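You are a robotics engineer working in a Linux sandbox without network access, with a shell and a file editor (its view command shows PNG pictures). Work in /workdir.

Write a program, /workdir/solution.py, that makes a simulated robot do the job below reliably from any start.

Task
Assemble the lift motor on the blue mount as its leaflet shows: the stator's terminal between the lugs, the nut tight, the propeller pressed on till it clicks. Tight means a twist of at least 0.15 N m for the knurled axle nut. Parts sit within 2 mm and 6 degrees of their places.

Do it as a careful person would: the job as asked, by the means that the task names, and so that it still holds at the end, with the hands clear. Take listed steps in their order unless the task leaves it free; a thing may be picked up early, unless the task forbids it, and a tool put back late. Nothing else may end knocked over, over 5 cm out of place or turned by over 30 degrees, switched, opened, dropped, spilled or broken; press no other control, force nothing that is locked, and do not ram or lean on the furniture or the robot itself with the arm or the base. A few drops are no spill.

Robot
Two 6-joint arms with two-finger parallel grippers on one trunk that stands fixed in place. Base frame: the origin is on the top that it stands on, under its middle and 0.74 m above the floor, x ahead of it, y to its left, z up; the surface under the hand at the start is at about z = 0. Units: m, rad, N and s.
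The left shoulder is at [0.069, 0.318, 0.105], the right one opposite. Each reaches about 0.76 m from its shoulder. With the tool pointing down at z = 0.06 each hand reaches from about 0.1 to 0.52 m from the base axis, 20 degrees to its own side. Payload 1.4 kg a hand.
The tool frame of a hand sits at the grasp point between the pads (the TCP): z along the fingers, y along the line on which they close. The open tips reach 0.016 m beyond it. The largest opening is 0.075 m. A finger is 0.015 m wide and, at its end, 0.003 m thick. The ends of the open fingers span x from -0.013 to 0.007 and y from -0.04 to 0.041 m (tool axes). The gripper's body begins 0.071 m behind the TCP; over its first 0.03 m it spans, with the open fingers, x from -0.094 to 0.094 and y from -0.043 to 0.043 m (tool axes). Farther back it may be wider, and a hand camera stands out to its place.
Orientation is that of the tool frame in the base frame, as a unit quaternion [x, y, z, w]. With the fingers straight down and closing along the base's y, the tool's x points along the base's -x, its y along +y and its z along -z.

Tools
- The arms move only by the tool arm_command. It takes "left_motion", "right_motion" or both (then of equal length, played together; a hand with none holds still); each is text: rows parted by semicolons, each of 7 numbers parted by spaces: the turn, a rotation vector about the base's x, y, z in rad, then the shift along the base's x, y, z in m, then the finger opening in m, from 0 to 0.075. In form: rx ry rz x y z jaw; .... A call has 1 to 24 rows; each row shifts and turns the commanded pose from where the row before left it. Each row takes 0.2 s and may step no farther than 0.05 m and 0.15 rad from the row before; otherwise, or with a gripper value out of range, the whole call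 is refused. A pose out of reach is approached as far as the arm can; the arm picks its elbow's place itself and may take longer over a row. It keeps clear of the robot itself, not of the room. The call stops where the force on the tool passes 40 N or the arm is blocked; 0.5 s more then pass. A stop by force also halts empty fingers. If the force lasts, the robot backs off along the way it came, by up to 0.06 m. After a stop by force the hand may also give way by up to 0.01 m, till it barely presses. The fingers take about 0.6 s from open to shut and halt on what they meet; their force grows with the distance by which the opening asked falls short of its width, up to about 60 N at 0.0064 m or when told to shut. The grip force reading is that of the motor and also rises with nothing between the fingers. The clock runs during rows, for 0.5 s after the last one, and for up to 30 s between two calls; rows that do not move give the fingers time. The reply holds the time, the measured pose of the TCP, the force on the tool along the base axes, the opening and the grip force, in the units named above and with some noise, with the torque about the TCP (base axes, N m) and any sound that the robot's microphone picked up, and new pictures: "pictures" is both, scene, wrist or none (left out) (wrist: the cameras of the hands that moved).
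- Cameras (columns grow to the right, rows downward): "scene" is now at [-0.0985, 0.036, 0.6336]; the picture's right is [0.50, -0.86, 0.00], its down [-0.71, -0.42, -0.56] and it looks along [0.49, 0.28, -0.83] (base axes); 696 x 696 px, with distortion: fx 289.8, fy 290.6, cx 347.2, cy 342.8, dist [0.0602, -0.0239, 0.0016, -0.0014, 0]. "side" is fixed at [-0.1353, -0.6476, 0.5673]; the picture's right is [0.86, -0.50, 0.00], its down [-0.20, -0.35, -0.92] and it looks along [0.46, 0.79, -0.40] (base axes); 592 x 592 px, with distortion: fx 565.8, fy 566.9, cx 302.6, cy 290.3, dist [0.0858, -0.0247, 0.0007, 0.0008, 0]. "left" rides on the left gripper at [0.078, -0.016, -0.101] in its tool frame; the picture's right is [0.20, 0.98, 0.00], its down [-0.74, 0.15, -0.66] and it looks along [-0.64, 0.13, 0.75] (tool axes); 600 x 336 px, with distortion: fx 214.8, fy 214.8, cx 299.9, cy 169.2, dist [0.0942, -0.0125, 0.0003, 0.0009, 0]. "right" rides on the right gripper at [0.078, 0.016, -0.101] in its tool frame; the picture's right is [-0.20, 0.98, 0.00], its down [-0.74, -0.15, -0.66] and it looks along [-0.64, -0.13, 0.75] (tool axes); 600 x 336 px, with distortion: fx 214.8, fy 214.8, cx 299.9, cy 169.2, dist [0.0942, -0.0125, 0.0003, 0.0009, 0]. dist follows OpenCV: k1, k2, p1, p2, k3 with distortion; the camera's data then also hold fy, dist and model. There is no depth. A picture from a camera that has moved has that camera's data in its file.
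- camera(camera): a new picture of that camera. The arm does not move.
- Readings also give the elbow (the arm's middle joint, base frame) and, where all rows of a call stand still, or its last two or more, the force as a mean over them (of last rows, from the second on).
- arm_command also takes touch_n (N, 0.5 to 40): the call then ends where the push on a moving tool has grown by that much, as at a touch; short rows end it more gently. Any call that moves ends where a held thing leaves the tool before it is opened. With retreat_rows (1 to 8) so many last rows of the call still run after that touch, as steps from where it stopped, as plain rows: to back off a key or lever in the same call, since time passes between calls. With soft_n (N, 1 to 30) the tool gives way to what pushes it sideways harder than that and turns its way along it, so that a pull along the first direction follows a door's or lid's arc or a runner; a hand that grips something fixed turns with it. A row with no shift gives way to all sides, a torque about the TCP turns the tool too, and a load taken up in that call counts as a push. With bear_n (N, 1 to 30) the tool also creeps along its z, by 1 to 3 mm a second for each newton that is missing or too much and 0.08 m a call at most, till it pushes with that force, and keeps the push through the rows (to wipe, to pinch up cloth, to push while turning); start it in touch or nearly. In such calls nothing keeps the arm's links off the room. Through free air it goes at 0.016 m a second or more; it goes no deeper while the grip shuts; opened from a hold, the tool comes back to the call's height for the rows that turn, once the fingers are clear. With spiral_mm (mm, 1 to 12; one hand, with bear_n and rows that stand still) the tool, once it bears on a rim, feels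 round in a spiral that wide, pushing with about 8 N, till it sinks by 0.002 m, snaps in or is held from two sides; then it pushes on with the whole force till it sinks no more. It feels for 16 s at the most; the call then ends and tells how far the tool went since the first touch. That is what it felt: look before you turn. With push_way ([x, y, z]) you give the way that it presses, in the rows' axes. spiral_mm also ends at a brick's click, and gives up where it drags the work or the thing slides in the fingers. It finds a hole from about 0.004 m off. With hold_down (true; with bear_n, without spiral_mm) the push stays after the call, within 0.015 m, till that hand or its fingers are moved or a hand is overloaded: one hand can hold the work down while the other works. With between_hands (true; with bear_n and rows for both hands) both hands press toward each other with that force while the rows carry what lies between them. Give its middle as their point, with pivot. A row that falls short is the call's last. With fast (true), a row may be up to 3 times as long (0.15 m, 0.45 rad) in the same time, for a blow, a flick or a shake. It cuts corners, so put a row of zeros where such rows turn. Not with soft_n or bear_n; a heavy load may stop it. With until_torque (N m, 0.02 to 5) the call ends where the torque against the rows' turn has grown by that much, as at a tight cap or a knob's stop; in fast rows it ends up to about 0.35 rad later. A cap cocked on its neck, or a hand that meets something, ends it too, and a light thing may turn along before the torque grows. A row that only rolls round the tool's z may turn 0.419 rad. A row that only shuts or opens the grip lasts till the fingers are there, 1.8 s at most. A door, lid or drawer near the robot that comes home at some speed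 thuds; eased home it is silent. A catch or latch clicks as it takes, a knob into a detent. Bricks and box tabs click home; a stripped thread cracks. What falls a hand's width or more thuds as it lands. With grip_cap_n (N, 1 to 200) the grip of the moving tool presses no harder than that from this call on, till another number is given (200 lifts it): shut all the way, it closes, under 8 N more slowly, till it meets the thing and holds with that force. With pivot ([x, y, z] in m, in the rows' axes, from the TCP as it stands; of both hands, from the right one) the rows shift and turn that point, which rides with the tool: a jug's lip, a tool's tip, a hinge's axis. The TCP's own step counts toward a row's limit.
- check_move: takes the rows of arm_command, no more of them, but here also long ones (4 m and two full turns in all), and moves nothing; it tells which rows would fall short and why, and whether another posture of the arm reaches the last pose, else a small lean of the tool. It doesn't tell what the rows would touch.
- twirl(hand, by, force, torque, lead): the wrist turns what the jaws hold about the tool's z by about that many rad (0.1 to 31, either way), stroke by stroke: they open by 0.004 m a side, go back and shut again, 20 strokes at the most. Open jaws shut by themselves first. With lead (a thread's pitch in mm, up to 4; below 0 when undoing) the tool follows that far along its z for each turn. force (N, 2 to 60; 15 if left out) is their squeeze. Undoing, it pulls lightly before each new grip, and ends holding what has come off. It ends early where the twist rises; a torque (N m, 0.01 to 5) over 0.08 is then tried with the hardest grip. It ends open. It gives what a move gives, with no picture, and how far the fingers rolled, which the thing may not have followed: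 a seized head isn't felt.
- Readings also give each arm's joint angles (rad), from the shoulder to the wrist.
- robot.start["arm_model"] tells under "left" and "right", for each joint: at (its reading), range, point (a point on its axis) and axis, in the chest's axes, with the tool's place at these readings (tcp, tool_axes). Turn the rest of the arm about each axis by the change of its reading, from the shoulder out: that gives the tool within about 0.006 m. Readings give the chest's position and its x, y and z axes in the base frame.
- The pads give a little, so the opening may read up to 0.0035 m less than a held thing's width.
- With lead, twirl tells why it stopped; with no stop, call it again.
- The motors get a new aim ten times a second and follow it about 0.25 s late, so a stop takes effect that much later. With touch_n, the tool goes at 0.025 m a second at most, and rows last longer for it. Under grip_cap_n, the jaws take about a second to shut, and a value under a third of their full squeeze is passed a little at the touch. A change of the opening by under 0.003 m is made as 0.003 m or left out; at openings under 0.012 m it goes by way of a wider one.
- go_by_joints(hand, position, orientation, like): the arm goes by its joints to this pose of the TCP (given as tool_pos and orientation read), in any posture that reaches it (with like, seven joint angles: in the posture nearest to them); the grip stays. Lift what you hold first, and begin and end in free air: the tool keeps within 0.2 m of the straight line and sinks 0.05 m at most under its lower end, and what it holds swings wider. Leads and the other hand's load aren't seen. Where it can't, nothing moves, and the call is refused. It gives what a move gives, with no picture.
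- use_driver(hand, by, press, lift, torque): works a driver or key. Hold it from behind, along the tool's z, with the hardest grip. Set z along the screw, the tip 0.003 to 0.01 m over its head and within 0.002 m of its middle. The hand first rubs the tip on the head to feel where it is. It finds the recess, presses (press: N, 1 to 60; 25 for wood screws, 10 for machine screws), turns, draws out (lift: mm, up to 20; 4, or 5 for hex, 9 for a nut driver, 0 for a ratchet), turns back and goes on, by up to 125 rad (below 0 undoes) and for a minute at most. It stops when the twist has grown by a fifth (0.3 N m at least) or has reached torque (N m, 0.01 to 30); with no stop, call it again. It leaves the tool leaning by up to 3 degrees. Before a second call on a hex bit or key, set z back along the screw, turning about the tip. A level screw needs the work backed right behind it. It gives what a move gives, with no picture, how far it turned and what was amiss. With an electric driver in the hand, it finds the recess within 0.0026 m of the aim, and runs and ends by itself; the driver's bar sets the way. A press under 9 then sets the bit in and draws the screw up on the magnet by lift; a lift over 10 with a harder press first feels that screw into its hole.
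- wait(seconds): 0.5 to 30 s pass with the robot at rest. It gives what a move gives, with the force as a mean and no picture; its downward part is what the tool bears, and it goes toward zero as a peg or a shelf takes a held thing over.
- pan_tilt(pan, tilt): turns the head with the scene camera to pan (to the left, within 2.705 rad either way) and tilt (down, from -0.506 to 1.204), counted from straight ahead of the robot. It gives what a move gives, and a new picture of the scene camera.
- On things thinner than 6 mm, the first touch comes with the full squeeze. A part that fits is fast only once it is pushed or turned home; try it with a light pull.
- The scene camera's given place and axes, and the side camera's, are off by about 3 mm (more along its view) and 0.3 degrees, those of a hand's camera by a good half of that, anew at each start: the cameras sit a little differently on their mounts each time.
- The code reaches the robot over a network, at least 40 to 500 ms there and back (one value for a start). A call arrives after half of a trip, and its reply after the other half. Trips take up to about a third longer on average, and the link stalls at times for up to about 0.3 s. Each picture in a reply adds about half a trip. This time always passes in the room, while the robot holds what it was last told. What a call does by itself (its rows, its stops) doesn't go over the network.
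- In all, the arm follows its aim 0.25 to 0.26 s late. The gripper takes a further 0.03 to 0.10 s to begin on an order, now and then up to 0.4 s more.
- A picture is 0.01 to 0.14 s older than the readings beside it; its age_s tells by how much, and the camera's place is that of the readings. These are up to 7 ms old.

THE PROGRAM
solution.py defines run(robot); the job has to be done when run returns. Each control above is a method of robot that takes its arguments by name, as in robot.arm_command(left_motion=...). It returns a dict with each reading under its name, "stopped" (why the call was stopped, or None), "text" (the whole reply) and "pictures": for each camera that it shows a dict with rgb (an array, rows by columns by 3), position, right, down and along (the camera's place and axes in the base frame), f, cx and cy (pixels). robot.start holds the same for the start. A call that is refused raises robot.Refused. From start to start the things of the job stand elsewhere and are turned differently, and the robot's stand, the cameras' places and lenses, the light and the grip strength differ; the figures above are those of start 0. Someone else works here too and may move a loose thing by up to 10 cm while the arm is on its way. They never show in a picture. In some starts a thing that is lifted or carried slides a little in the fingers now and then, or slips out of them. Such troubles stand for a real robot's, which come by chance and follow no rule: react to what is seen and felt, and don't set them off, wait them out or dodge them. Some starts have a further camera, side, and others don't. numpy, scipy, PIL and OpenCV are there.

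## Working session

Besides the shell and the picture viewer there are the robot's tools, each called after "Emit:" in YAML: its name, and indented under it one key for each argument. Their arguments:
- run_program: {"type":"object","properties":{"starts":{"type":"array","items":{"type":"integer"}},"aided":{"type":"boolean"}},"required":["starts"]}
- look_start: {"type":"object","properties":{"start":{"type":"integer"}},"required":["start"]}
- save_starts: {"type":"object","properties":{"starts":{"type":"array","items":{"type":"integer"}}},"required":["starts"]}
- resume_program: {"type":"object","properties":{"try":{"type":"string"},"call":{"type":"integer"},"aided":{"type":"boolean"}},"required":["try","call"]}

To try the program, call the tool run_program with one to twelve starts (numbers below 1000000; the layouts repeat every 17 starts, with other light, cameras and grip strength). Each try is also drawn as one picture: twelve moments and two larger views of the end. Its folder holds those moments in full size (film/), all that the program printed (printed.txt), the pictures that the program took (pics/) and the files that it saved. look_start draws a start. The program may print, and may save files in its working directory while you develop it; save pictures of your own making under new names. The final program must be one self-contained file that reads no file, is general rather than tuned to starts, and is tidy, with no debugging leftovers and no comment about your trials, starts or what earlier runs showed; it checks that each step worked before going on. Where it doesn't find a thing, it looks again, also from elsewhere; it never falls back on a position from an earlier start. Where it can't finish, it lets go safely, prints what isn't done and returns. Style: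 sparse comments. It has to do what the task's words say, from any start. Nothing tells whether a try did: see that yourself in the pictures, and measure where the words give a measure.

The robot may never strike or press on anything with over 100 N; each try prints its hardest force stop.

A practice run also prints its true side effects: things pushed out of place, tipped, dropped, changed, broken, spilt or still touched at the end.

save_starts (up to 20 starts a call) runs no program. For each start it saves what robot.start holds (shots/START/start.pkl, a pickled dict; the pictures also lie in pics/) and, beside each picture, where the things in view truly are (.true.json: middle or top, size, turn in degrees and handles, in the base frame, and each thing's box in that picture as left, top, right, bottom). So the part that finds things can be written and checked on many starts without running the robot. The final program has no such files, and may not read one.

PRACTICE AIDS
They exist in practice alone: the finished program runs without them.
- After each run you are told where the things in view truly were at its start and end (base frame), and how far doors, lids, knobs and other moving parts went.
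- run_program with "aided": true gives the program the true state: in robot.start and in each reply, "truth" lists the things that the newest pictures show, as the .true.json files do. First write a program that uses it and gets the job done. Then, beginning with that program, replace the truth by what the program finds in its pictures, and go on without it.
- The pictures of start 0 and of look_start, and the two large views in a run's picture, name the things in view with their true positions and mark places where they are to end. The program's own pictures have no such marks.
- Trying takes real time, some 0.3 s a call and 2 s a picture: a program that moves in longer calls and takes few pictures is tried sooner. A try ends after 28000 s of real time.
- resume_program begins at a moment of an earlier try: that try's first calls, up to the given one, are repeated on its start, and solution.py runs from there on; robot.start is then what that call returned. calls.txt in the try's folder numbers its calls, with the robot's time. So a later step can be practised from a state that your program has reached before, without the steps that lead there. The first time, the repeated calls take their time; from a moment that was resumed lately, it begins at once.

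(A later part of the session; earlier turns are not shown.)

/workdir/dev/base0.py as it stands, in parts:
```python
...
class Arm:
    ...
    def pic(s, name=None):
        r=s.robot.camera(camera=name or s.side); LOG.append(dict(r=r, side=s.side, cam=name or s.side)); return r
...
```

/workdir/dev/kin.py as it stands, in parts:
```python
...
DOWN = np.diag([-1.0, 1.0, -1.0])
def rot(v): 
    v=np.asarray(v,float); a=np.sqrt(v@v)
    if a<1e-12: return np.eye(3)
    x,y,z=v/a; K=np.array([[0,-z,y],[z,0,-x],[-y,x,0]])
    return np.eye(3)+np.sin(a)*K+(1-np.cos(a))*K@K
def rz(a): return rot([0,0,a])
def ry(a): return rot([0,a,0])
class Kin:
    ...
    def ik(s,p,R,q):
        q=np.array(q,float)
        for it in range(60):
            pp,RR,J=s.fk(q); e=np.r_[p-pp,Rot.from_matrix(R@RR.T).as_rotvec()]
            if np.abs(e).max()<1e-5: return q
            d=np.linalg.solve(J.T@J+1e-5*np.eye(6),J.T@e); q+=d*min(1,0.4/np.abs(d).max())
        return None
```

```bash
cd /workdir; cat > /tmp/t.py <<'EOF'
import pickle,numpy as np,cv2,json
np.set_printoptions(precision=3,suppress=True,linewidth=200)
def back(pic,uv,z):
    K=np.array([[pic['f'],0,pic['cx']],[0,pic['fy'],pic['cy']],[0,0,1]])
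    n=cv2.undistortPoints(np.array(uv,float).reshape(-1,1,2),K,np.array(pic['dist'])).reshape(-1,2)
    d=n[:,:1]*pic['right']+n[:,1:]*pic['down']+pic['along']
    return pic['position']+d*((z-pic['position'][2])/d[:,2:])
for i in range(17):
    s=pickle.load(open(f'shots/{i}/start.pkl','rb')); pic=s['pictures']['scene']
    hsv=cv2.cvtColor(pic['rgb'],cv2.COLOR_RGB2HSV)
    m=((hsv[...,0]>90)&(hsv[...,0]<110)&(hsv[...,1]>150)&(hsv[...,2]>70)).astype(np.uint8)
    n,lab,st,c=cv2.connectedComponentsWithStats(cv2.morphologyEx(m,cv2.MORPH_CLOSE,np.ones((5,5))))
    t=json.load(open(f'shots/{i}/pics/000_scene.true.json'))['things']
    for k in range(1,n):
        if st[k,4]>150:
            v,u=np.nonzero(lab==k); P=back(pic,np.c_[u,v],0.006)
            if P[:,0].mean()<0.1: continue
            r=cv2.minAreaRect((P[:,:2]*1000).astype(np.float32))
            if min(r[1])>60 or max(r[1])>95:
                c=np.array(r[0])/1000
                f=lambda c:'%.2f/%.2f'%(np.hypot(c[0]-.06,c[1]-.3),np.hypot(c[0]-.06,c[1]+.3))
                print(i,c,np.round(r[1]),round(r[2]),f(c), ' '.join(th['name'].split()[-1][:4]+' '+f(th['centre']) for th in t if any(k in th['name'] for k in ['bearing','stator','bell','nut','propeller'])))
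EOF
python3 /tmp/t.py
```

```text
0 [0.315 0.347] [98. 97.] 89 0.26/0.69 bear 0.19/0.50 bear 0.24/0.53 spac 0.24/0.45 stat 0.30/0.49 bell 0.16/0.71 nut 0.38/0.53 prop 0.35/0.88
1 [0.928 0.209] [74. 98.] 4 0.87/1.01 bear 0.42/0.28 bear 0.47/0.30 spac 0.46/0.23 stat 0.53/0.25 bell 0.52/0.44 nut 0.59/0.32 prop 0.30/0.59
1 [0.367 0.045] [99. 98.] 0 0.40/0.46 bear 0.42/0.28 bear 0.47/0.30 spac 0.46/0.23 stat 0.53/0.25 bell 0.52/0.44 nut 0.59/0.32 prop 0.30/0.59
2 [0.312 0.297] [100. 101.] 0 0.25/0.65 bear 0.17/0.52 bear 0.23/0.52 spac 0.19/0.47 stat 0.27/0.45 bell 0.27/0.34 nut 0.36/0.49 prop 0.27/0.74
3 [0.966 0.225] [ 89. 104.] 4 0.91/1.05 bear 0.46/0.33 bear 0.49/0.38 spac 0.51/0.30 stat 0.56/0.36 bell 0.43/0.23 nut 0.63/0.45 prop 0.24/0.47
3 [0.363 0.049] [97. 99.] 89 0.39/0.46 bear 0.46/0.33 bear 0.49/0.38 spac 0.51/0.30 stat 0.56/0.36 bell 0.43/0.23 nut 0.63/0.45 prop 0.24/0.47
4 [0.359 0.05 ] [95. 96.] 0 0.39/0.46 bear 0.45/0.28 bear 0.47/0.33 spac 0.50/0.25 stat 0.57/0.32 bell 0.62/0.46 nut 0.59/0.39 prop 0.40/0.57
5 [0.262 0.298] [98. 97.] 90 0.20/0.63 bear 0.14/0.48 bear 0.19/0.48 spac 0.18/0.43 stat 0.25/0.40 bell 0.29/0.54 nut 0.34/0.43 prop 0.23/0.73
6 [0.966 0.25 ] [ 84. 104.] 6 0.91/1.06 bear 0.46/0.32 bear 0.50/0.37 spac 0.51/0.29 stat 0.57/0.34 bell 0.54/0.22 nut 0.65/0.42 prop 0.29/0.59
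6 [0.362 0.052] [100.  98.] 1 0.39/0.46 bear 0.46/0.32 bear 0.50/0.37 spac 0.51/0.29 stat 0.57/0.34 bell 0.54/0.22 nut 0.65/0.42 prop 0.29/0.59
7 [0.304 0.295] [98. 88.] 90 0.24/0.64 bear 0.19/0.49 bear 0.24/0.50 spac 0.23/0.43 stat 0.30/0.43 bell 0.27/0.60 nut 0.40/0.47 prop 0.22/0.76
8 [0.365 0.054] [94. 98.] 90 0.39/0.47 bear 0.47/0.31 bear 0.49/0.36 spac 0.52/0.29 stat 0.57/0.36 bell 0.34/0.33 nut 0.62/0.46 prop 0.28/0.55
9 [0.262 0.252] [ 98. 100.] 0 0.21/0.59 bear 0.19/0.42 bear 0.21/0.44 spac 0.25/0.37 stat 0.29/0.38 bell 0.32/0.30 nut 0.35/0.43 prop 0.22/0.66
10 [0.986 0.291] [ 74. 103.] 3 0.93/1.10 bear 0.48/0.32 bear 0.51/0.37 spac 0.53/0.29 stat 0.59/0.35 bell 0.33/0.28 nut 0.62/0.45 prop 0.33/0.57
10 [0.367 0.053] [99. 95.] 1 0.39/0.47 bear 0.48/0.32 bear 0.51/0.37 spac 0.53/0.29 stat 0.59/0.35 bell 0.33/0.28 nut 0.62/0.45 prop 0.33/0.57
11 [0.264 0.332] [63. 99.] 89 0.21/0.66 bear 0.17/0.52 bear 0.22/0.55 spac 0.21/0.47 stat 0.28/0.49 bell 0.25/0.41 nut 0.35/0.56 prop 0.26/0.79
12 [0.931 0.153] [ 77. 103.] 8 0.88/0.98 bear 0.35/0.31 bear 0.40/0.32 spac 0.39/0.26 stat 0.50/0.26 bell 0.49/0.40 nut 0.54/0.32 prop 0.34/0.57
12 [0.364 0.046] [ 97. 100.] 90 0.40/0.46 bear 0.35/0.31 bear 0.40/0.32 spac 0.39/0.26 stat 0.50/0.26 bell 0.49/0.40 nut 0.54/0.32 prop 0.34/0.57
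13 [0.899 0.218] [ 78. 101.] 4 0.84/0.99 bear 0.45/0.29 bear 0.50/0.33 spac 0.49/0.25 stat 0.59/0.31 bell 0.45/0.16 nut 0.64/0.36 prop 0.24/0.52
13 [0.313 0.001] [97. 99.] 90 0.39/0.39 bear 0.45/0.29 bear 0.50/0.33 spac 0.49/0.25 stat 0.59/0.31 bell 0.45/0.16 nut 0.64/0.36 prop 0.24/0.52
14 [0.365 0.048] [98. 96.] 0 0.40/0.46 bear 0.40/0.26 bear 0.42/0.29 spac 0.45/0.21 stat 0.49/0.25 bell 0.63/0.48 nut 0.51/0.34 prop 0.28/0.56
15 [0.946 0.237] [ 75. 104.] 2 0.89/1.04 bear 0.46/0.31 bear 0.49/0.36 spac 0.51/0.28 stat 0.56/0.34 bell 0.41/0.20 nut 0.61/0.45 prop 0.27/0.57
15 [0.362 0.051] [97. 99.] 89 0.39/0.46 bear 0.46/0.31 bear 0.49/0.36 spac 0.51/0.28 stat 0.56/0.34 bell 0.41/0.20 nut 0.61/0.45 prop 0.27/0.57
16 [0.267 0.358] [97. 34.] 14 0.22/0.69 bear 0.12/0.55 bear 0.18/0.56 spac 0.15/0.50 stat 0.22/0.49 bell 0.29/0.75 nut 0.32/0.52 prop 0.26/0.83
```

```bash
cd /workdir; cat > dev/base1.py <<'EOF'
import pickle, cv2, time
np.set_printoptions(precision=4, suppress=True, linewidth=160)
LOG=[]
def ori(yaw,pitch): return rz(yaw)@ry(-pitch)@DOWN
def rv(R): return Rot.from_matrix(R).as_rotvec()
class Arm:
    def __init__(s, robot, side):
        s.robot=robot; s.side=side; s.r=robot.start; s.jaw=s.r[side+'_finger_gap']; s.kin=Kin(robot.start,side)
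        s.cp,s.cR=s.p,s.R; s.base=s.kin.pt[0][:2]
    @property
    def p(s): return np.array(s.r[s.side+'_tool_pos'])
    @property
    def R(s): return Rot.from_quat(s.r[s.side+'_orientation']).as_matrix()
    @property
    def q(s): return np.array(s.r[s.side+'_joint angles'])[s.kin.k]
    def rad(s,p): return np.arctan2(p[1]-s.base[1],p[0]-s.base[0])
    def rows(s, rows, **kw):
        txt='; '.join(' '.join('%.5f'%v for v in r) for r in rows)
        s.r=s.robot.arm_command(**{s.side+'_motion':txt}, **kw)
        for r in rows: s.cp=s.cp+r[3:6]; s.cR=rot(r[:3])@s.cR
        x=[l for l in s.r['text'].split('\n') if not l.startswith(('left_','right_','clock','chest','head','left joints','right joints','stops so'))]
        if x: print('   !',x)
        if s.r['stopped'] or 'out of reach' in s.r['text']: s.cp,s.cR=s.p,s.R
        LOG.append(dict(rows=rows, kw=kw, r=s.r, side=s.side, cp=s.cp, cR=s.cR))
        return s.r
    def step(s, d, w=(0,0,0), jaw=None, v=0.03, still=0, **kw):
        if jaw is not None: s.jaw=jaw
        d=np.array(d,float); w=np.array(w,float)
        n=max(1,int(np.ceil(max(np.linalg.norm(d)/v, np.linalg.norm(w)/0.12))))
        rows=[[*(w/n),*(d/n),s.jaw]]*n+[[0]*6+[s.jaw]]*still
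        while len(rows)>24:
            s.rows(rows[:24]); rows=rows[24:]
        return s.rows(rows, **kw)
    def relax(s,p,R,q):
        a=s.rad(p)
        for t in np.arange(0,1.2,0.03):
            R2=rot(t*np.array([np.sin(a),-np.cos(a),0]))@R
            q2=s.kin.ik(p,R2,q)
            if q2 is not None and q2[3]<s.kin.lim[3,1]-0.07 and q2[2]>0.25: return R2,q2
        raise RuntimeError('unreachable %s'%p)
    def go(s,p,R,v=0.03):
        p=np.array(p,float); w=rv(R@s.cR.T); d=p-s.cp
        n=max(1,int(np.ceil(max(np.linalg.norm(d)/v, np.linalg.norm(w)/0.09))))
        q=s.q; rows=[]; pp,RR=s.cp,s.cR
        for i in range(1,n+1):
            p2=s.cp+d*i/n; R2,q=s.relax(p2,rot(w*i/n)@s.cR,q)
            ww=rv(R2@RR.T); m=int(np.linalg.norm(ww)/0.14)+1
            rows+=[[*(ww/m),*((p2-pp)/m),s.jaw]]*m; pp,RR=p2,R2
        for i in range(0,len(rows),24): s.rows(rows[i:i+24])
    def hop(s,p,R,h=0.14):
        p=np.array(p,float)
        if s.cp[2]<h-0.01: s.go([*s.cp[:2],h],s.cR)
        s.go([*p[:2],max(h,p[2])],R)
        if p[2]<h: s.go(p,R)
    def show(s, tag=''):
        r=s.r; k=s.side
        print(tag, 't=%.1f'%r['clock'], s.p, 'lag',((s.p-s.cp)*1000).round(1), np.degrees(rv(s.R@s.cR.T)).round(2), 'F',r[k+'_ft_force'],'M',r[k+'_moment'],'gap',r[k+'_finger_gap'],r[k+'_grip_force'])
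    def pic(s, tag='', name=None):
        r=s.robot.camera(camera=name or s.side); LOG.append(dict(r=r, side=s.side, cam=name or s.side, tag=tag, state=s.r, cp=s.cp, cR=s.cR)); return r['pictures'][name or s.side]
def dump():
    pickle.dump(LOG, open('log.pkl','wb'))
def truth(robot,name): return [np.array(t['centre']) for t in robot.start['truth'] if name in t['name']]
EOF
cat > dev/e2.py <<'EOF'
def run(robot):
  try:
    L=Arm(robot,'left'); Rr=Arm(robot,'right')
    M=np.array([0.367,0.045,0])
    a=L.rad(M)
    for yaw,pitch,off in [(0,0,(0.0,0,0.115)),(-40,0,(0,0,0.115)),(-80,0,(0,0,0.115)),(-120,0,(0,0,0.115)),(-150,0,(0,0,0.115)),(50,0,(0,0,0.115)),
                          (-40,20,(0,0,0.115)),(-40,35,(0,0,0.11)),(0,30,(0,0,0.11)),(-90,30,(0,0,0.11)),(0,0,(0.03,0,0.11))]:
        L.go(M+off, ori(np.radians(yaw),np.radians(pitch))); L.step([0,0,0]); L.show(str((yaw,pitch))); L.pic('mount')
    L.go(M+[0,0,0.11], ori(a,0.35))
    for ax in range(3):
        for sg in (1,-1):
            for i in range(6):
                d=np.zeros(3); d[ax]=sg*0.002
                L.step(d); L.show('ax%d %d'%(ax,sg))
                if i%2: L.pic('hyst')
    for y,z,pitch in ((0.1,0.10,0.75),(0.0,0.10,0.75),(0.1,0.16,0.8),(0.02,0.16,0.8)):
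        L.hop([0.495,y,z], ori(-0.2,pitch)); L.pic('leaf')
    L.hop([0.3,0.4,0.14],ori(0.3,0))
    for name in ('ball','spacer','stator','nut','bell'):
        for c in truth(robot,name):
            a=Rr.rad(c)
            for dz,pitch in ((0.045,0.0),(0.035,0.35)):
                Rr.hop(c+[0,0,dz],ori(a,pitch),h=0.12 if dz>0.04 else 0.0); Rr.show(name); Rr.pic(name)
  finally: dump()
EOF
cat dev/kin.py dev/base1.py dev/e2.py > solution.py
```

```text
(no output)
```

Emit:
run_program:
  starts: [1]
  aided: true

```text
start 1: the program ran to its end; ended at 138 s after 139 calls; force stops 0; side effects: none; picture: runs/004_start1/film.png
truly, at the start (base frame, m): ball bearing middle [0.235, -0.082, 0.022], turned 69.0 degrees; ball bearing middle [0.292, -0.103, 0.022], turned 69.0 degrees; brass bearing spacer middle [0.216, -0.134, 0.023], turned 69.0 degrees; copper-wound stator middle [0.28, -0.181, 0.019], turned -111.0 degrees; rotor bell middle [0.434, -0.067, 0.014], turned -126.0 degrees; knurled axle nut middle [0.363, -0.202, 0.018], turned -50.0 degrees; spinner propeller middle [0.348, 0.217, 0.02], turned 49.0 degrees; red motor arm middle [0.374, -0.37, 0.039], turned 90.0 degrees; white motor arm middle [0.43, -0.37, 0.039], turned 90.0 degrees; white motor arm middle [0.318, -0.37, 0.039], turned 90.0 degrees; arm board middle [0.397, -0.37, 0.009], turned -90.0 degrees; top plate middle [0.512, -0.37, 0.023], turned 0.0 degrees; red motor arm middle [0.262, -0.37, 0.039], turned 90.0 degrees; motor parts board middle [0.304, -0.156, 0.012], turned -111.0 degrees; lift motor leaflet middle [0.612, 0.005, 0.133], turned -92.0 degrees; quadcopter hub plate middle [0.375, -0.67, 0.024], turned -90.0 degrees
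truly, at the end (base frame, m): ball bearing middle [0.235, -0.082, 0.022], turned 69.0 degrees; ball bearing middle [0.292, -0.103, 0.022], turned 69.0 degrees; brass bearing spacer middle [0.216, -0.134, 0.023], turned 69.0 degrees; copper-wound stator middle [0.28, -0.181, 0.019], turned -111.0 degrees; rotor bell middle [0.434, -0.067, 0.014], turned -126.0 degrees; knurled axle nut middle [0.363, -0.202, 0.018], turned -50.0 degrees; spinner propeller middle [0.348, 0.217, 0.02], turned 49.0 degrees; motor parts board middle [0.304, -0.156, 0.012], turned -111.0 degrees; lift motor leaflet middle [0.612, 0.005, 0.133], turned -92.0 degrees; white motor arm middle [0.43, -0.37, 0.039], turned 90.0 degrees; red motor arm middle [0.374, -0.37, 0.039], turned 90.0 degrees; top plate middle [0.512, -0.37, 0.023], turned 0.0 degrees; arm board middle [0.397, -0.37, 0.009], turned -90.0 degrees; white motor arm middle [0.318, -0.37, 0.039], turned 90.0 degrees; red motor arm middle [0.262, -0.37, 0.039], turned 90.0 degrees; red signal plug middle [-0.088, 0.311, 0.007], turned 0.0 degrees
 1.5 3.8] [ 1.32  0.05 -0.96] F [-3.1, 2.9, -2.3] M [-0.05, -0.05, -0.01] gap 0.075 0.1
ax2 -1 t=78.5 [0.3677 0.0467 0.1258] lag [0.7 1.7 5.8] [ 1.35  0.16 -0.97] F [-2.0, 1.9, -1.1] M [-0.04, 0.04, 0.0] gap 0.075 0.0
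ax2 -1 t=79.3 [0.3677 0.0466 0.1258] lag [0.7 1.6 7.8] [ 1.35  0.16 -0.97] F [-0.8, 0.9, -1.8] M [0.03, -0.04, -0.03] gap 0.075 0.0
ax2 -1 t=80.4 [0.3676 0.0466 0.1257] lag [0.6 1.6 9.7] [ 1.35  0.16 -0.97] F [0.8, 0.9, 1.0] M [0.03, 0.05, -0.05] gap 0.075 0.1
ax2 -1 t=81.3 [0.3683 0.0458 0.1258] lag [ 1.3  0.8 11.8] [ 1.17 -0.02 -0.98] F [2.5, -0.4, 2.4] M [0.03, 0.08, -0.07] gap 0.075 0.0
ax2 -1 t=82.5 [0.3684 0.0453 0.1244] lag [ 1.4  0.3 12.4] [ 1.13 -0.12 -0.97] F [1.3, -0.4, 1.7] M [0.0, 0.04, -0.03] gap 0.075 0.1
ax2 -1 t=83.4 [0.3682 0.0456 0.1215] lag [ 1.2  0.6 11.5] [ 1.17 -0.02 -0.98] F [1.9, -1.5, 0.9] M [0.05, 0.03, -0.06] gap 0.075 0.0
ball t=104.7 [ 0.2318 -0.0849  0.0756] lag [-3.2 -2.9  8.6] [-0.34  0.98  0.47] F [0.6, -0.2, 0.7] M [-0.05, 0.08, 0.02] gap 0.075 0.1
ball t=106.4 [ 0.2305 -0.0874  0.0551] lag [-4.5 -5.4 -1.9] [-2.15  1.91  0.22] F [2.1, 2.1, 0.0] M [0.01, 0.01, 0.01] gap 0.075 0.0
ball t=110.6 [ 0.2869 -0.1045  0.0746] lag [-5.1 -1.5  7.6] [-0.21  0.9   0.9 ] F [-0.5, 0.4, 0.0] M [-0.02, 0.07, 0.05] gap 0.075 0.0
ball t=112.5 [ 0.2878 -0.1041  0.0546] lag [-4.2 -1.1 -2.4] [-1.34  1.62  0.7 ] F [1.6, 2.1, -0.1] M [-0.01, 0.03, 0.03] gap 0.075 0.2
spacer t=116.7 [ 0.2128 -0.1381  0.0742] lag [-3.2 -4.1  6.2] [-0.56  1.01  0.16] F [0.3, 0.3, 0.3] M [-0.01, 0.04, 0.04] gap 0.075 0.1
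spacer t=118.5 [ 0.213  -0.1377  0.0587] lag [-3.  -3.7  0.7] [-1.77  1.74 -0.  ] F [1.1, 0.4, 2.3] M [-0.03, 0.03, 0.02] gap 0.075 0.1
stator t=122.9 [ 0.276  -0.1823  0.0716] lag [-4.  -1.3  7.6] [-0.28  1.11  0.67] F [-0.7, 0.6, 1.0] M [-0.01, 0.03, -0.01] gap 0.075 0.0
stator t=124.7 [ 0.2751 -0.1826  0.0534] lag [-4.9 -1.6 -0.6] [-1.29  2.49  0.56] F [1.0, 1.2, 1.9] M [-0.04, 0.05, 0.01] gap 0.075 0.1
nut t=129.0 [ 0.3577 -0.2023  0.0718] lag [-5.3 -0.3  8.8] [0.01 0.7  0.84] F [-0.5, -0.5, -0.2] M [-0.01, 0.08, 0.02] gap 0.075 0.0
nut t=130.8 [ 0.3549 -0.2035  0.0501] lag [-8.1 -1.5 -2.9] [-1.11  3.09  0.8 ] F [2.6, 1.2, 0.4] M [-0.02, 0.07, 0.03] gap 0.075 0.0
bell t=135.5 [ 0.4356 -0.0689  0.0659] lag [ 1.6 -1.9  6.9] [ 0.09 -0.75 -0.6 ] F [-2.7, -1.7, -0.3] M [-0.04, 0.01, -0.02] gap 0.075 0.0
bell t=137.4 [ 0.4309 -0.072   0.04  ] lag [-3.1 -5.  -9. ] [-1.79  2.46 -0.62] F [5.2, 2.7, 0.1] M [-0.03, 0.01, -0.04] gap 0.075 0.0
```

```bash
cd /workdir/runs/004_start1; head -44 printed.txt | sed 's/gap.*//' ; cat > /workdir/dev/mont.py <<'EOF'
import pickle,sys,numpy as np,cv2
def pics(run,tag=None):
    L=pickle.load(open(f'/workdir/runs/{run}/log.pkl','rb'))
    return [e for e in L if 'cam' in e and (tag is None or e['tag'] in tag)]
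def im(e): return e['r']['pictures'][e['cam']]
def sheet(ims,cols,path='/workdir/pics/a.png'):
    h=max(i.shape[0] for i in ims); w=max(i.shape[1] for i in ims); rows=(len(ims)+cols-1)//cols
    W=np.zeros((rows*h,cols*w,3),np.uint8)
    for j,i in enumerate(ims): W[j//cols*h:j//cols*h+i.shape[0],j%cols*w:j%cols*w+i.shape[1]]=i
    cv2.imwrite(path,W[...,::-1])
def crop(rgb,c=(300,150),s=(100,100),k=2):
    a=cv2.getRectSubPix(np.ascontiguousarray(rgb),(2*s[0],2*s[1]),(float(c[0]),float(c[1])))
    return cv2.resize(a[::-1,::-1],None,fx=k,fy=k,interpolation=cv2.INTER_CUBIC)
EOF
cd /workdir/dev; python3 -c "
from mont import *
sheet([crop(im(e)['rgb'],(300,95),(90,95),2.2) for e in pics('004_start1',['mount'])],4)
sheet([crop(im(e)['rgb'],(300,110),(300,110),1.5) for e in pics('004_start1',['leaf'])],2,'/workdir/pics/b.png')
sheet([crop(im(e)['rgb'],(300,130),(60,60),3) for e in pics('004_start1',['ball','spacer','stator','nut','bell'])],4,'/workdir/pics/c.png')
"
```

```text
(0, 0) t=3.3 [0.3635 0.0438 0.1185] lag [-3.5 -1.2  3.5] [-0.61 -0.17 -0.58] F [-4.5, 5.5, -2.8] M [-0.05, 0.03, -0.05] 
(-40, 0) t=6.8 [0.3643 0.0478 0.1185] lag [-2.7  2.8  3.5] [-0.64  0.27  0.83] F [-4.4, 3.0, -2.0] M [-0.02, 0.02, 0.04] 
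(-80, 0) t=10.2 [0.3698 0.0422 0.1175] lag [ 2.8 -2.8  2.5] [-1.43 -0.6   0.95] F [2.4, -2.0, 2.2] M [-0.04, -0.02, 0.04] 
(-120, 0) t=13.7 [0.3678 0.0454 0.1089] lag [ 0.8  0.4 -6.1] [0.35 1.   0.93] F [4.1, -3.2, 1.9] M [-0.01, 0.05, 0.02] 
(-150, 0) t=16.7 [0.3671 0.0442 0.1092] lag [ 0.1 -0.8 -5.8] [0.51 1.2  0.74] F [2.4, -4.0, 1.3] M [0.02, 0.05, 0.03] 
   ! ['left hand out of reach, approached as far as the arm can: row 4 (row 4: joint 6 at its end (1 is at the shoulder); short by 0.001 m and 0.087 rad)']
   ! ['left hand out of reach, approached as far as the arm can: row 1 (row 1: joint 6 at its end (1 is at the shoulder); short by 0.002 m and 0.087 rad)']
(50, 0) t=20.3 [0.3647 0.0416 0.1099] lag [ 0.1 -0.2  0.1] [-0.    0.   -0.23] F [3.4, -3.8, 1.6] M [0.04, 0.04, 0.03] 
(-40, 20) t=27.8 [0.3656 0.0403 0.1153] lag [-1.4 -4.7  0.3] [ 1.98  1.41 -1.76] F [2.7, -3.3, 0.7] M [0.0, 0.09, -0.03] 
(-40, 35) t=30.2 [0.3658 0.0417 0.1113] lag [-1.2 -3.3  1.3] [ 2.26  1.25 -1.35] F [3.5, -2.8, 1.6] M [-0.01, 0.0, -0.07] 
(0, 30) t=33.6 [0.3656 0.0466 0.1149] lag [-1.4  1.6  4.9] [ 0.99  1.29 -1.04] F [-3.1, 3.8, -2.7] M [-0.02, 0.0, -0.06] 
(-90, 30) t=39.1 [0.3645 0.0445 0.1167] lag [-2.5 -0.5  6.7] [ 1.49 -1.81  0.15] F [-3.9, 2.3, -1.5] M [0.04, -0.03, 0.02] 
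(0, 0) t=44.7 [0.3954 0.0423 0.1189] lag [-1.6 -2.7  8.9] [ 0.31  0.73 -1.96] F [-5.1, 3.2, -2.0] M [-0.01, -0.03, -0.03] 
ax0 1 t=48.3 [0.3699 0.0453 0.1113] lag [0.9 0.3 1.3] [1.92 1.26 0.17] F [3.4, -1.4, 0.3] M [0.01, 0.02, 0.01] 
ax0 1 t=49.2 [0.3701 0.0455 0.1113] lag [-0.9  0.5  1.3] [1.94 1.25 0.06] F [1.1, -1.3, -1.2] M [-0.01, 0.03, 0.06] 
ax0 1 t=50.4 [0.3705 0.0458 0.1115] lag [-2.5  0.8  1.5] [ 2.    1.35 -0.05] F [-0.5, 0.5, -0.2] M [0.03, 0.03, 0.03] 
ax0 1 t=51.2 [0.3713 0.0465 0.1116] lag [-3.7  1.5  1.6] [ 1.97  1.22 -0.19] F [-2.8, 1.3, -2.5] M [0.03, 0.02, -0.02] 
ax0 1 t=52.4 [0.3726 0.0457 0.1132] lag [-4.4  0.7  3.2] [ 1.79  1.04 -0.2 ] F [-2.8, 2.6, -1.7] M [-0.01, 0.01, 0.06] 
ax0 1 t=53.2 [0.373  0.0458 0.1133] lag [-6.   0.8  3.3] [ 1.89  0.87 -0.42] F [-4.6, 3.0, -2.0] M [-0.01, 0.02, 0.03] 
ax0 -1 t=54.3 [0.3734 0.0458 0.1138] lag [-3.6  0.8  3.8] [ 1.89  0.87 -0.42] F [-2.9, 0.7, -1.9] M [0.01, 0.02, 0.03] 
ax0 -1 t=55.2 [0.3732 0.0456 0.1138] lag [-1.8  0.6  3.8] [ 1.74  0.8  -0.43] F [-1.5, 0.1, -0.3] M [-0.01, 0.02, 0.03] 
ax0 -1 t=56.3 [0.3726 0.0451 0.1139] lag [-0.4  0.1  3.9] [ 1.74  0.8  -0.43] F [0.4, -0.9, 0.1] M [-0.02, 0.01, 0.02] 
ax0 -1 t=57.2 [0.3721 0.0447 0.1138] lag [ 1.1 -0.3  3.8] [ 1.75  0.77 -0.58] F [2.0, -2.6, 0.8] M [0.02, 0.01, 0.03] 
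ax0 -1 t=58.3 [0.3719 0.0446 0.1138] lag [ 2.9 -0.4  3.8] [ 1.77  0.77 -0.68] F [4.0, -2.6, 1.7] M [0.04, 0.06, -0.02] 
ax0 -1 t=59.2 [0.37   0.0455 0.1119] lag [3.  0.5 1.9] [ 2.    1.07 -0.65] F [4.4, -2.4, 0.9] M [0.0, 0.01, -0.01] 
ax1 1 t=60.4 [0.3684 0.046  0.1096] lag [ 1.4 -1.  -0.4] [ 2.24  1.34 -0.76] F [3.4, -3.5, 1.4] M [0.0, 0.08, 0.01] 
ax1 1 t=61.2 [0.3682 0.0477 0.1112] lag [ 1.2 -1.3  1.2] [ 2.04  1.17 -0.65] F [4.0, -2.5, 2.0] M [0.01, 0.05, -0.03] 
ax1 1 t=62.3 [0.3679 0.0488 0.1111] lag [ 0.9 -2.2  1.1] [ 2.13  1.14 -0.53] F [2.7, -3.2, 1.1] M [0.01, 0.0, 0.04] 
ax1 1 t=63.2 [0.3669 0.0501 0.1114] lag [-0.1 -2.9  1.4] [ 2.18  1.24 -0.64] F [3.4, -3.4, 1.8] M [-0.01, 0.0, 0.02] 
ax1 1 t=64.3 [0.366  0.0509 0.1101] lag [-1.  -4.1  0.1] [ 2.17  1.25 -0.54] F [3.5, -3.2, 1.4] M [0.05, 0.02, 0.05] 
ax1 1 t=65.2 [0.3667 0.0539 0.1103] lag [-0.3 -3.1  0.3] [ 2.22  1.13 -0.37] F [3.4, -3.3, 1.6] M [0.05, 0.05, 0.02] 
ax1 -1 t=66.3 [0.3665 0.0541 0.1109] lag [-0.5 -0.9  0.9] [ 2.22  1.13 -0.37] F [2.7, -2.7, 1.5] M [0.01, 0.01, 0.04] 
ax1 -1 t=67.2 [0.366  0.0531 0.1111] lag [-1.   0.1  1.1] [ 2.23  1.1  -0.51] F [0.8, 0.2, -0.5] M [0.05, 0.03, 0.01] 
ax1 -1 t=68.3 [0.3657 0.0524 0.1112] lag [-1.3  1.4  1.2] [ 2.13  1.14 -0.53] F [1.0, -0.9, -1.8] M [0.04, 0.0, 0.02] 
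ax1 -1 t=69.2 [0.3656 0.0522 0.1113] lag [-1.4  3.2  1.3] [ 2.14  1.13 -0.64] F [-0.7, 0.7, -0.6] M [0.0, -0.02, -0.02] 
ax1 -1 t=70.3 [0.3648 0.0511 0.1113] lag [-2.2  4.1  1.3] [ 2.16  1.11 -0.78] F [-1.2, 2.1, -1.5] M [0.03, -0.02, -0.07] 
ax1 -1 t=71.2 [0.3648 0.0494 0.1126] lag [-2.2  4.4  2.6] [ 1.99  0.91 -0.93] F [-3.0, 3.0, -1.3] M [0.0, 0.01, -0.02] 
ax2 1 t=72.4 [0.3656 0.0487 0.114 ] lag [-1.4  3.7  2. ] [ 1.8   0.73 -0.94] F [-2.8, 3.4, -1.6] M [-0.03, -0.03, -0.04] 
ax2 1 t=73.3 [0.3671 0.0474 0.1162] lag [0.1 2.4 2.2] [ 1.54  0.35 -0.93] F [-2.2, 3.5, -1.6] M [0.0, -0.03, -0.07] 
ax2 1 t=74.4 [0.368  0.0466 0.119 ] lag [1.  1.6 3. ] [ 1.35  0.16 -0.97] F [-2.3, 2.5, -2.3] M [-0.02, -0.02, -0.04] 
ax2 1 t=75.3 [0.3673 0.0471 0.1203] lag [0.3 2.1 2.3] [ 1.5   0.22 -0.96] F [-2.4, 3.7, -3.1] M [-0.04, 0.0, 0.0] 
ax2 1 t=76.5 [0.3673 0.047  0.1222] lag [0.3 2.  2.2] [ 1.5   0.22 -0.96] F [-3.4, 2.5, -2.4] M [0.02, -0.01, -0.01] 
ax2 1 t=77.4 [0.3681 0.0465 0.1258] lag [1.1 1.5 3.8] [ 1.32  0.05 -0.96] F [-3.1, 2.9, -2.3] M [-0.05, -0.05, -0.01] 
ax2 -1 t=78.5 [0.3677 0.0467 0.1258] lag [0.7 1.7 5.8] [ 1.35  0.16 -0.97] F [-2.0, 1.9, -1.1] M [-0.04, 0.04, 0.0] 
```

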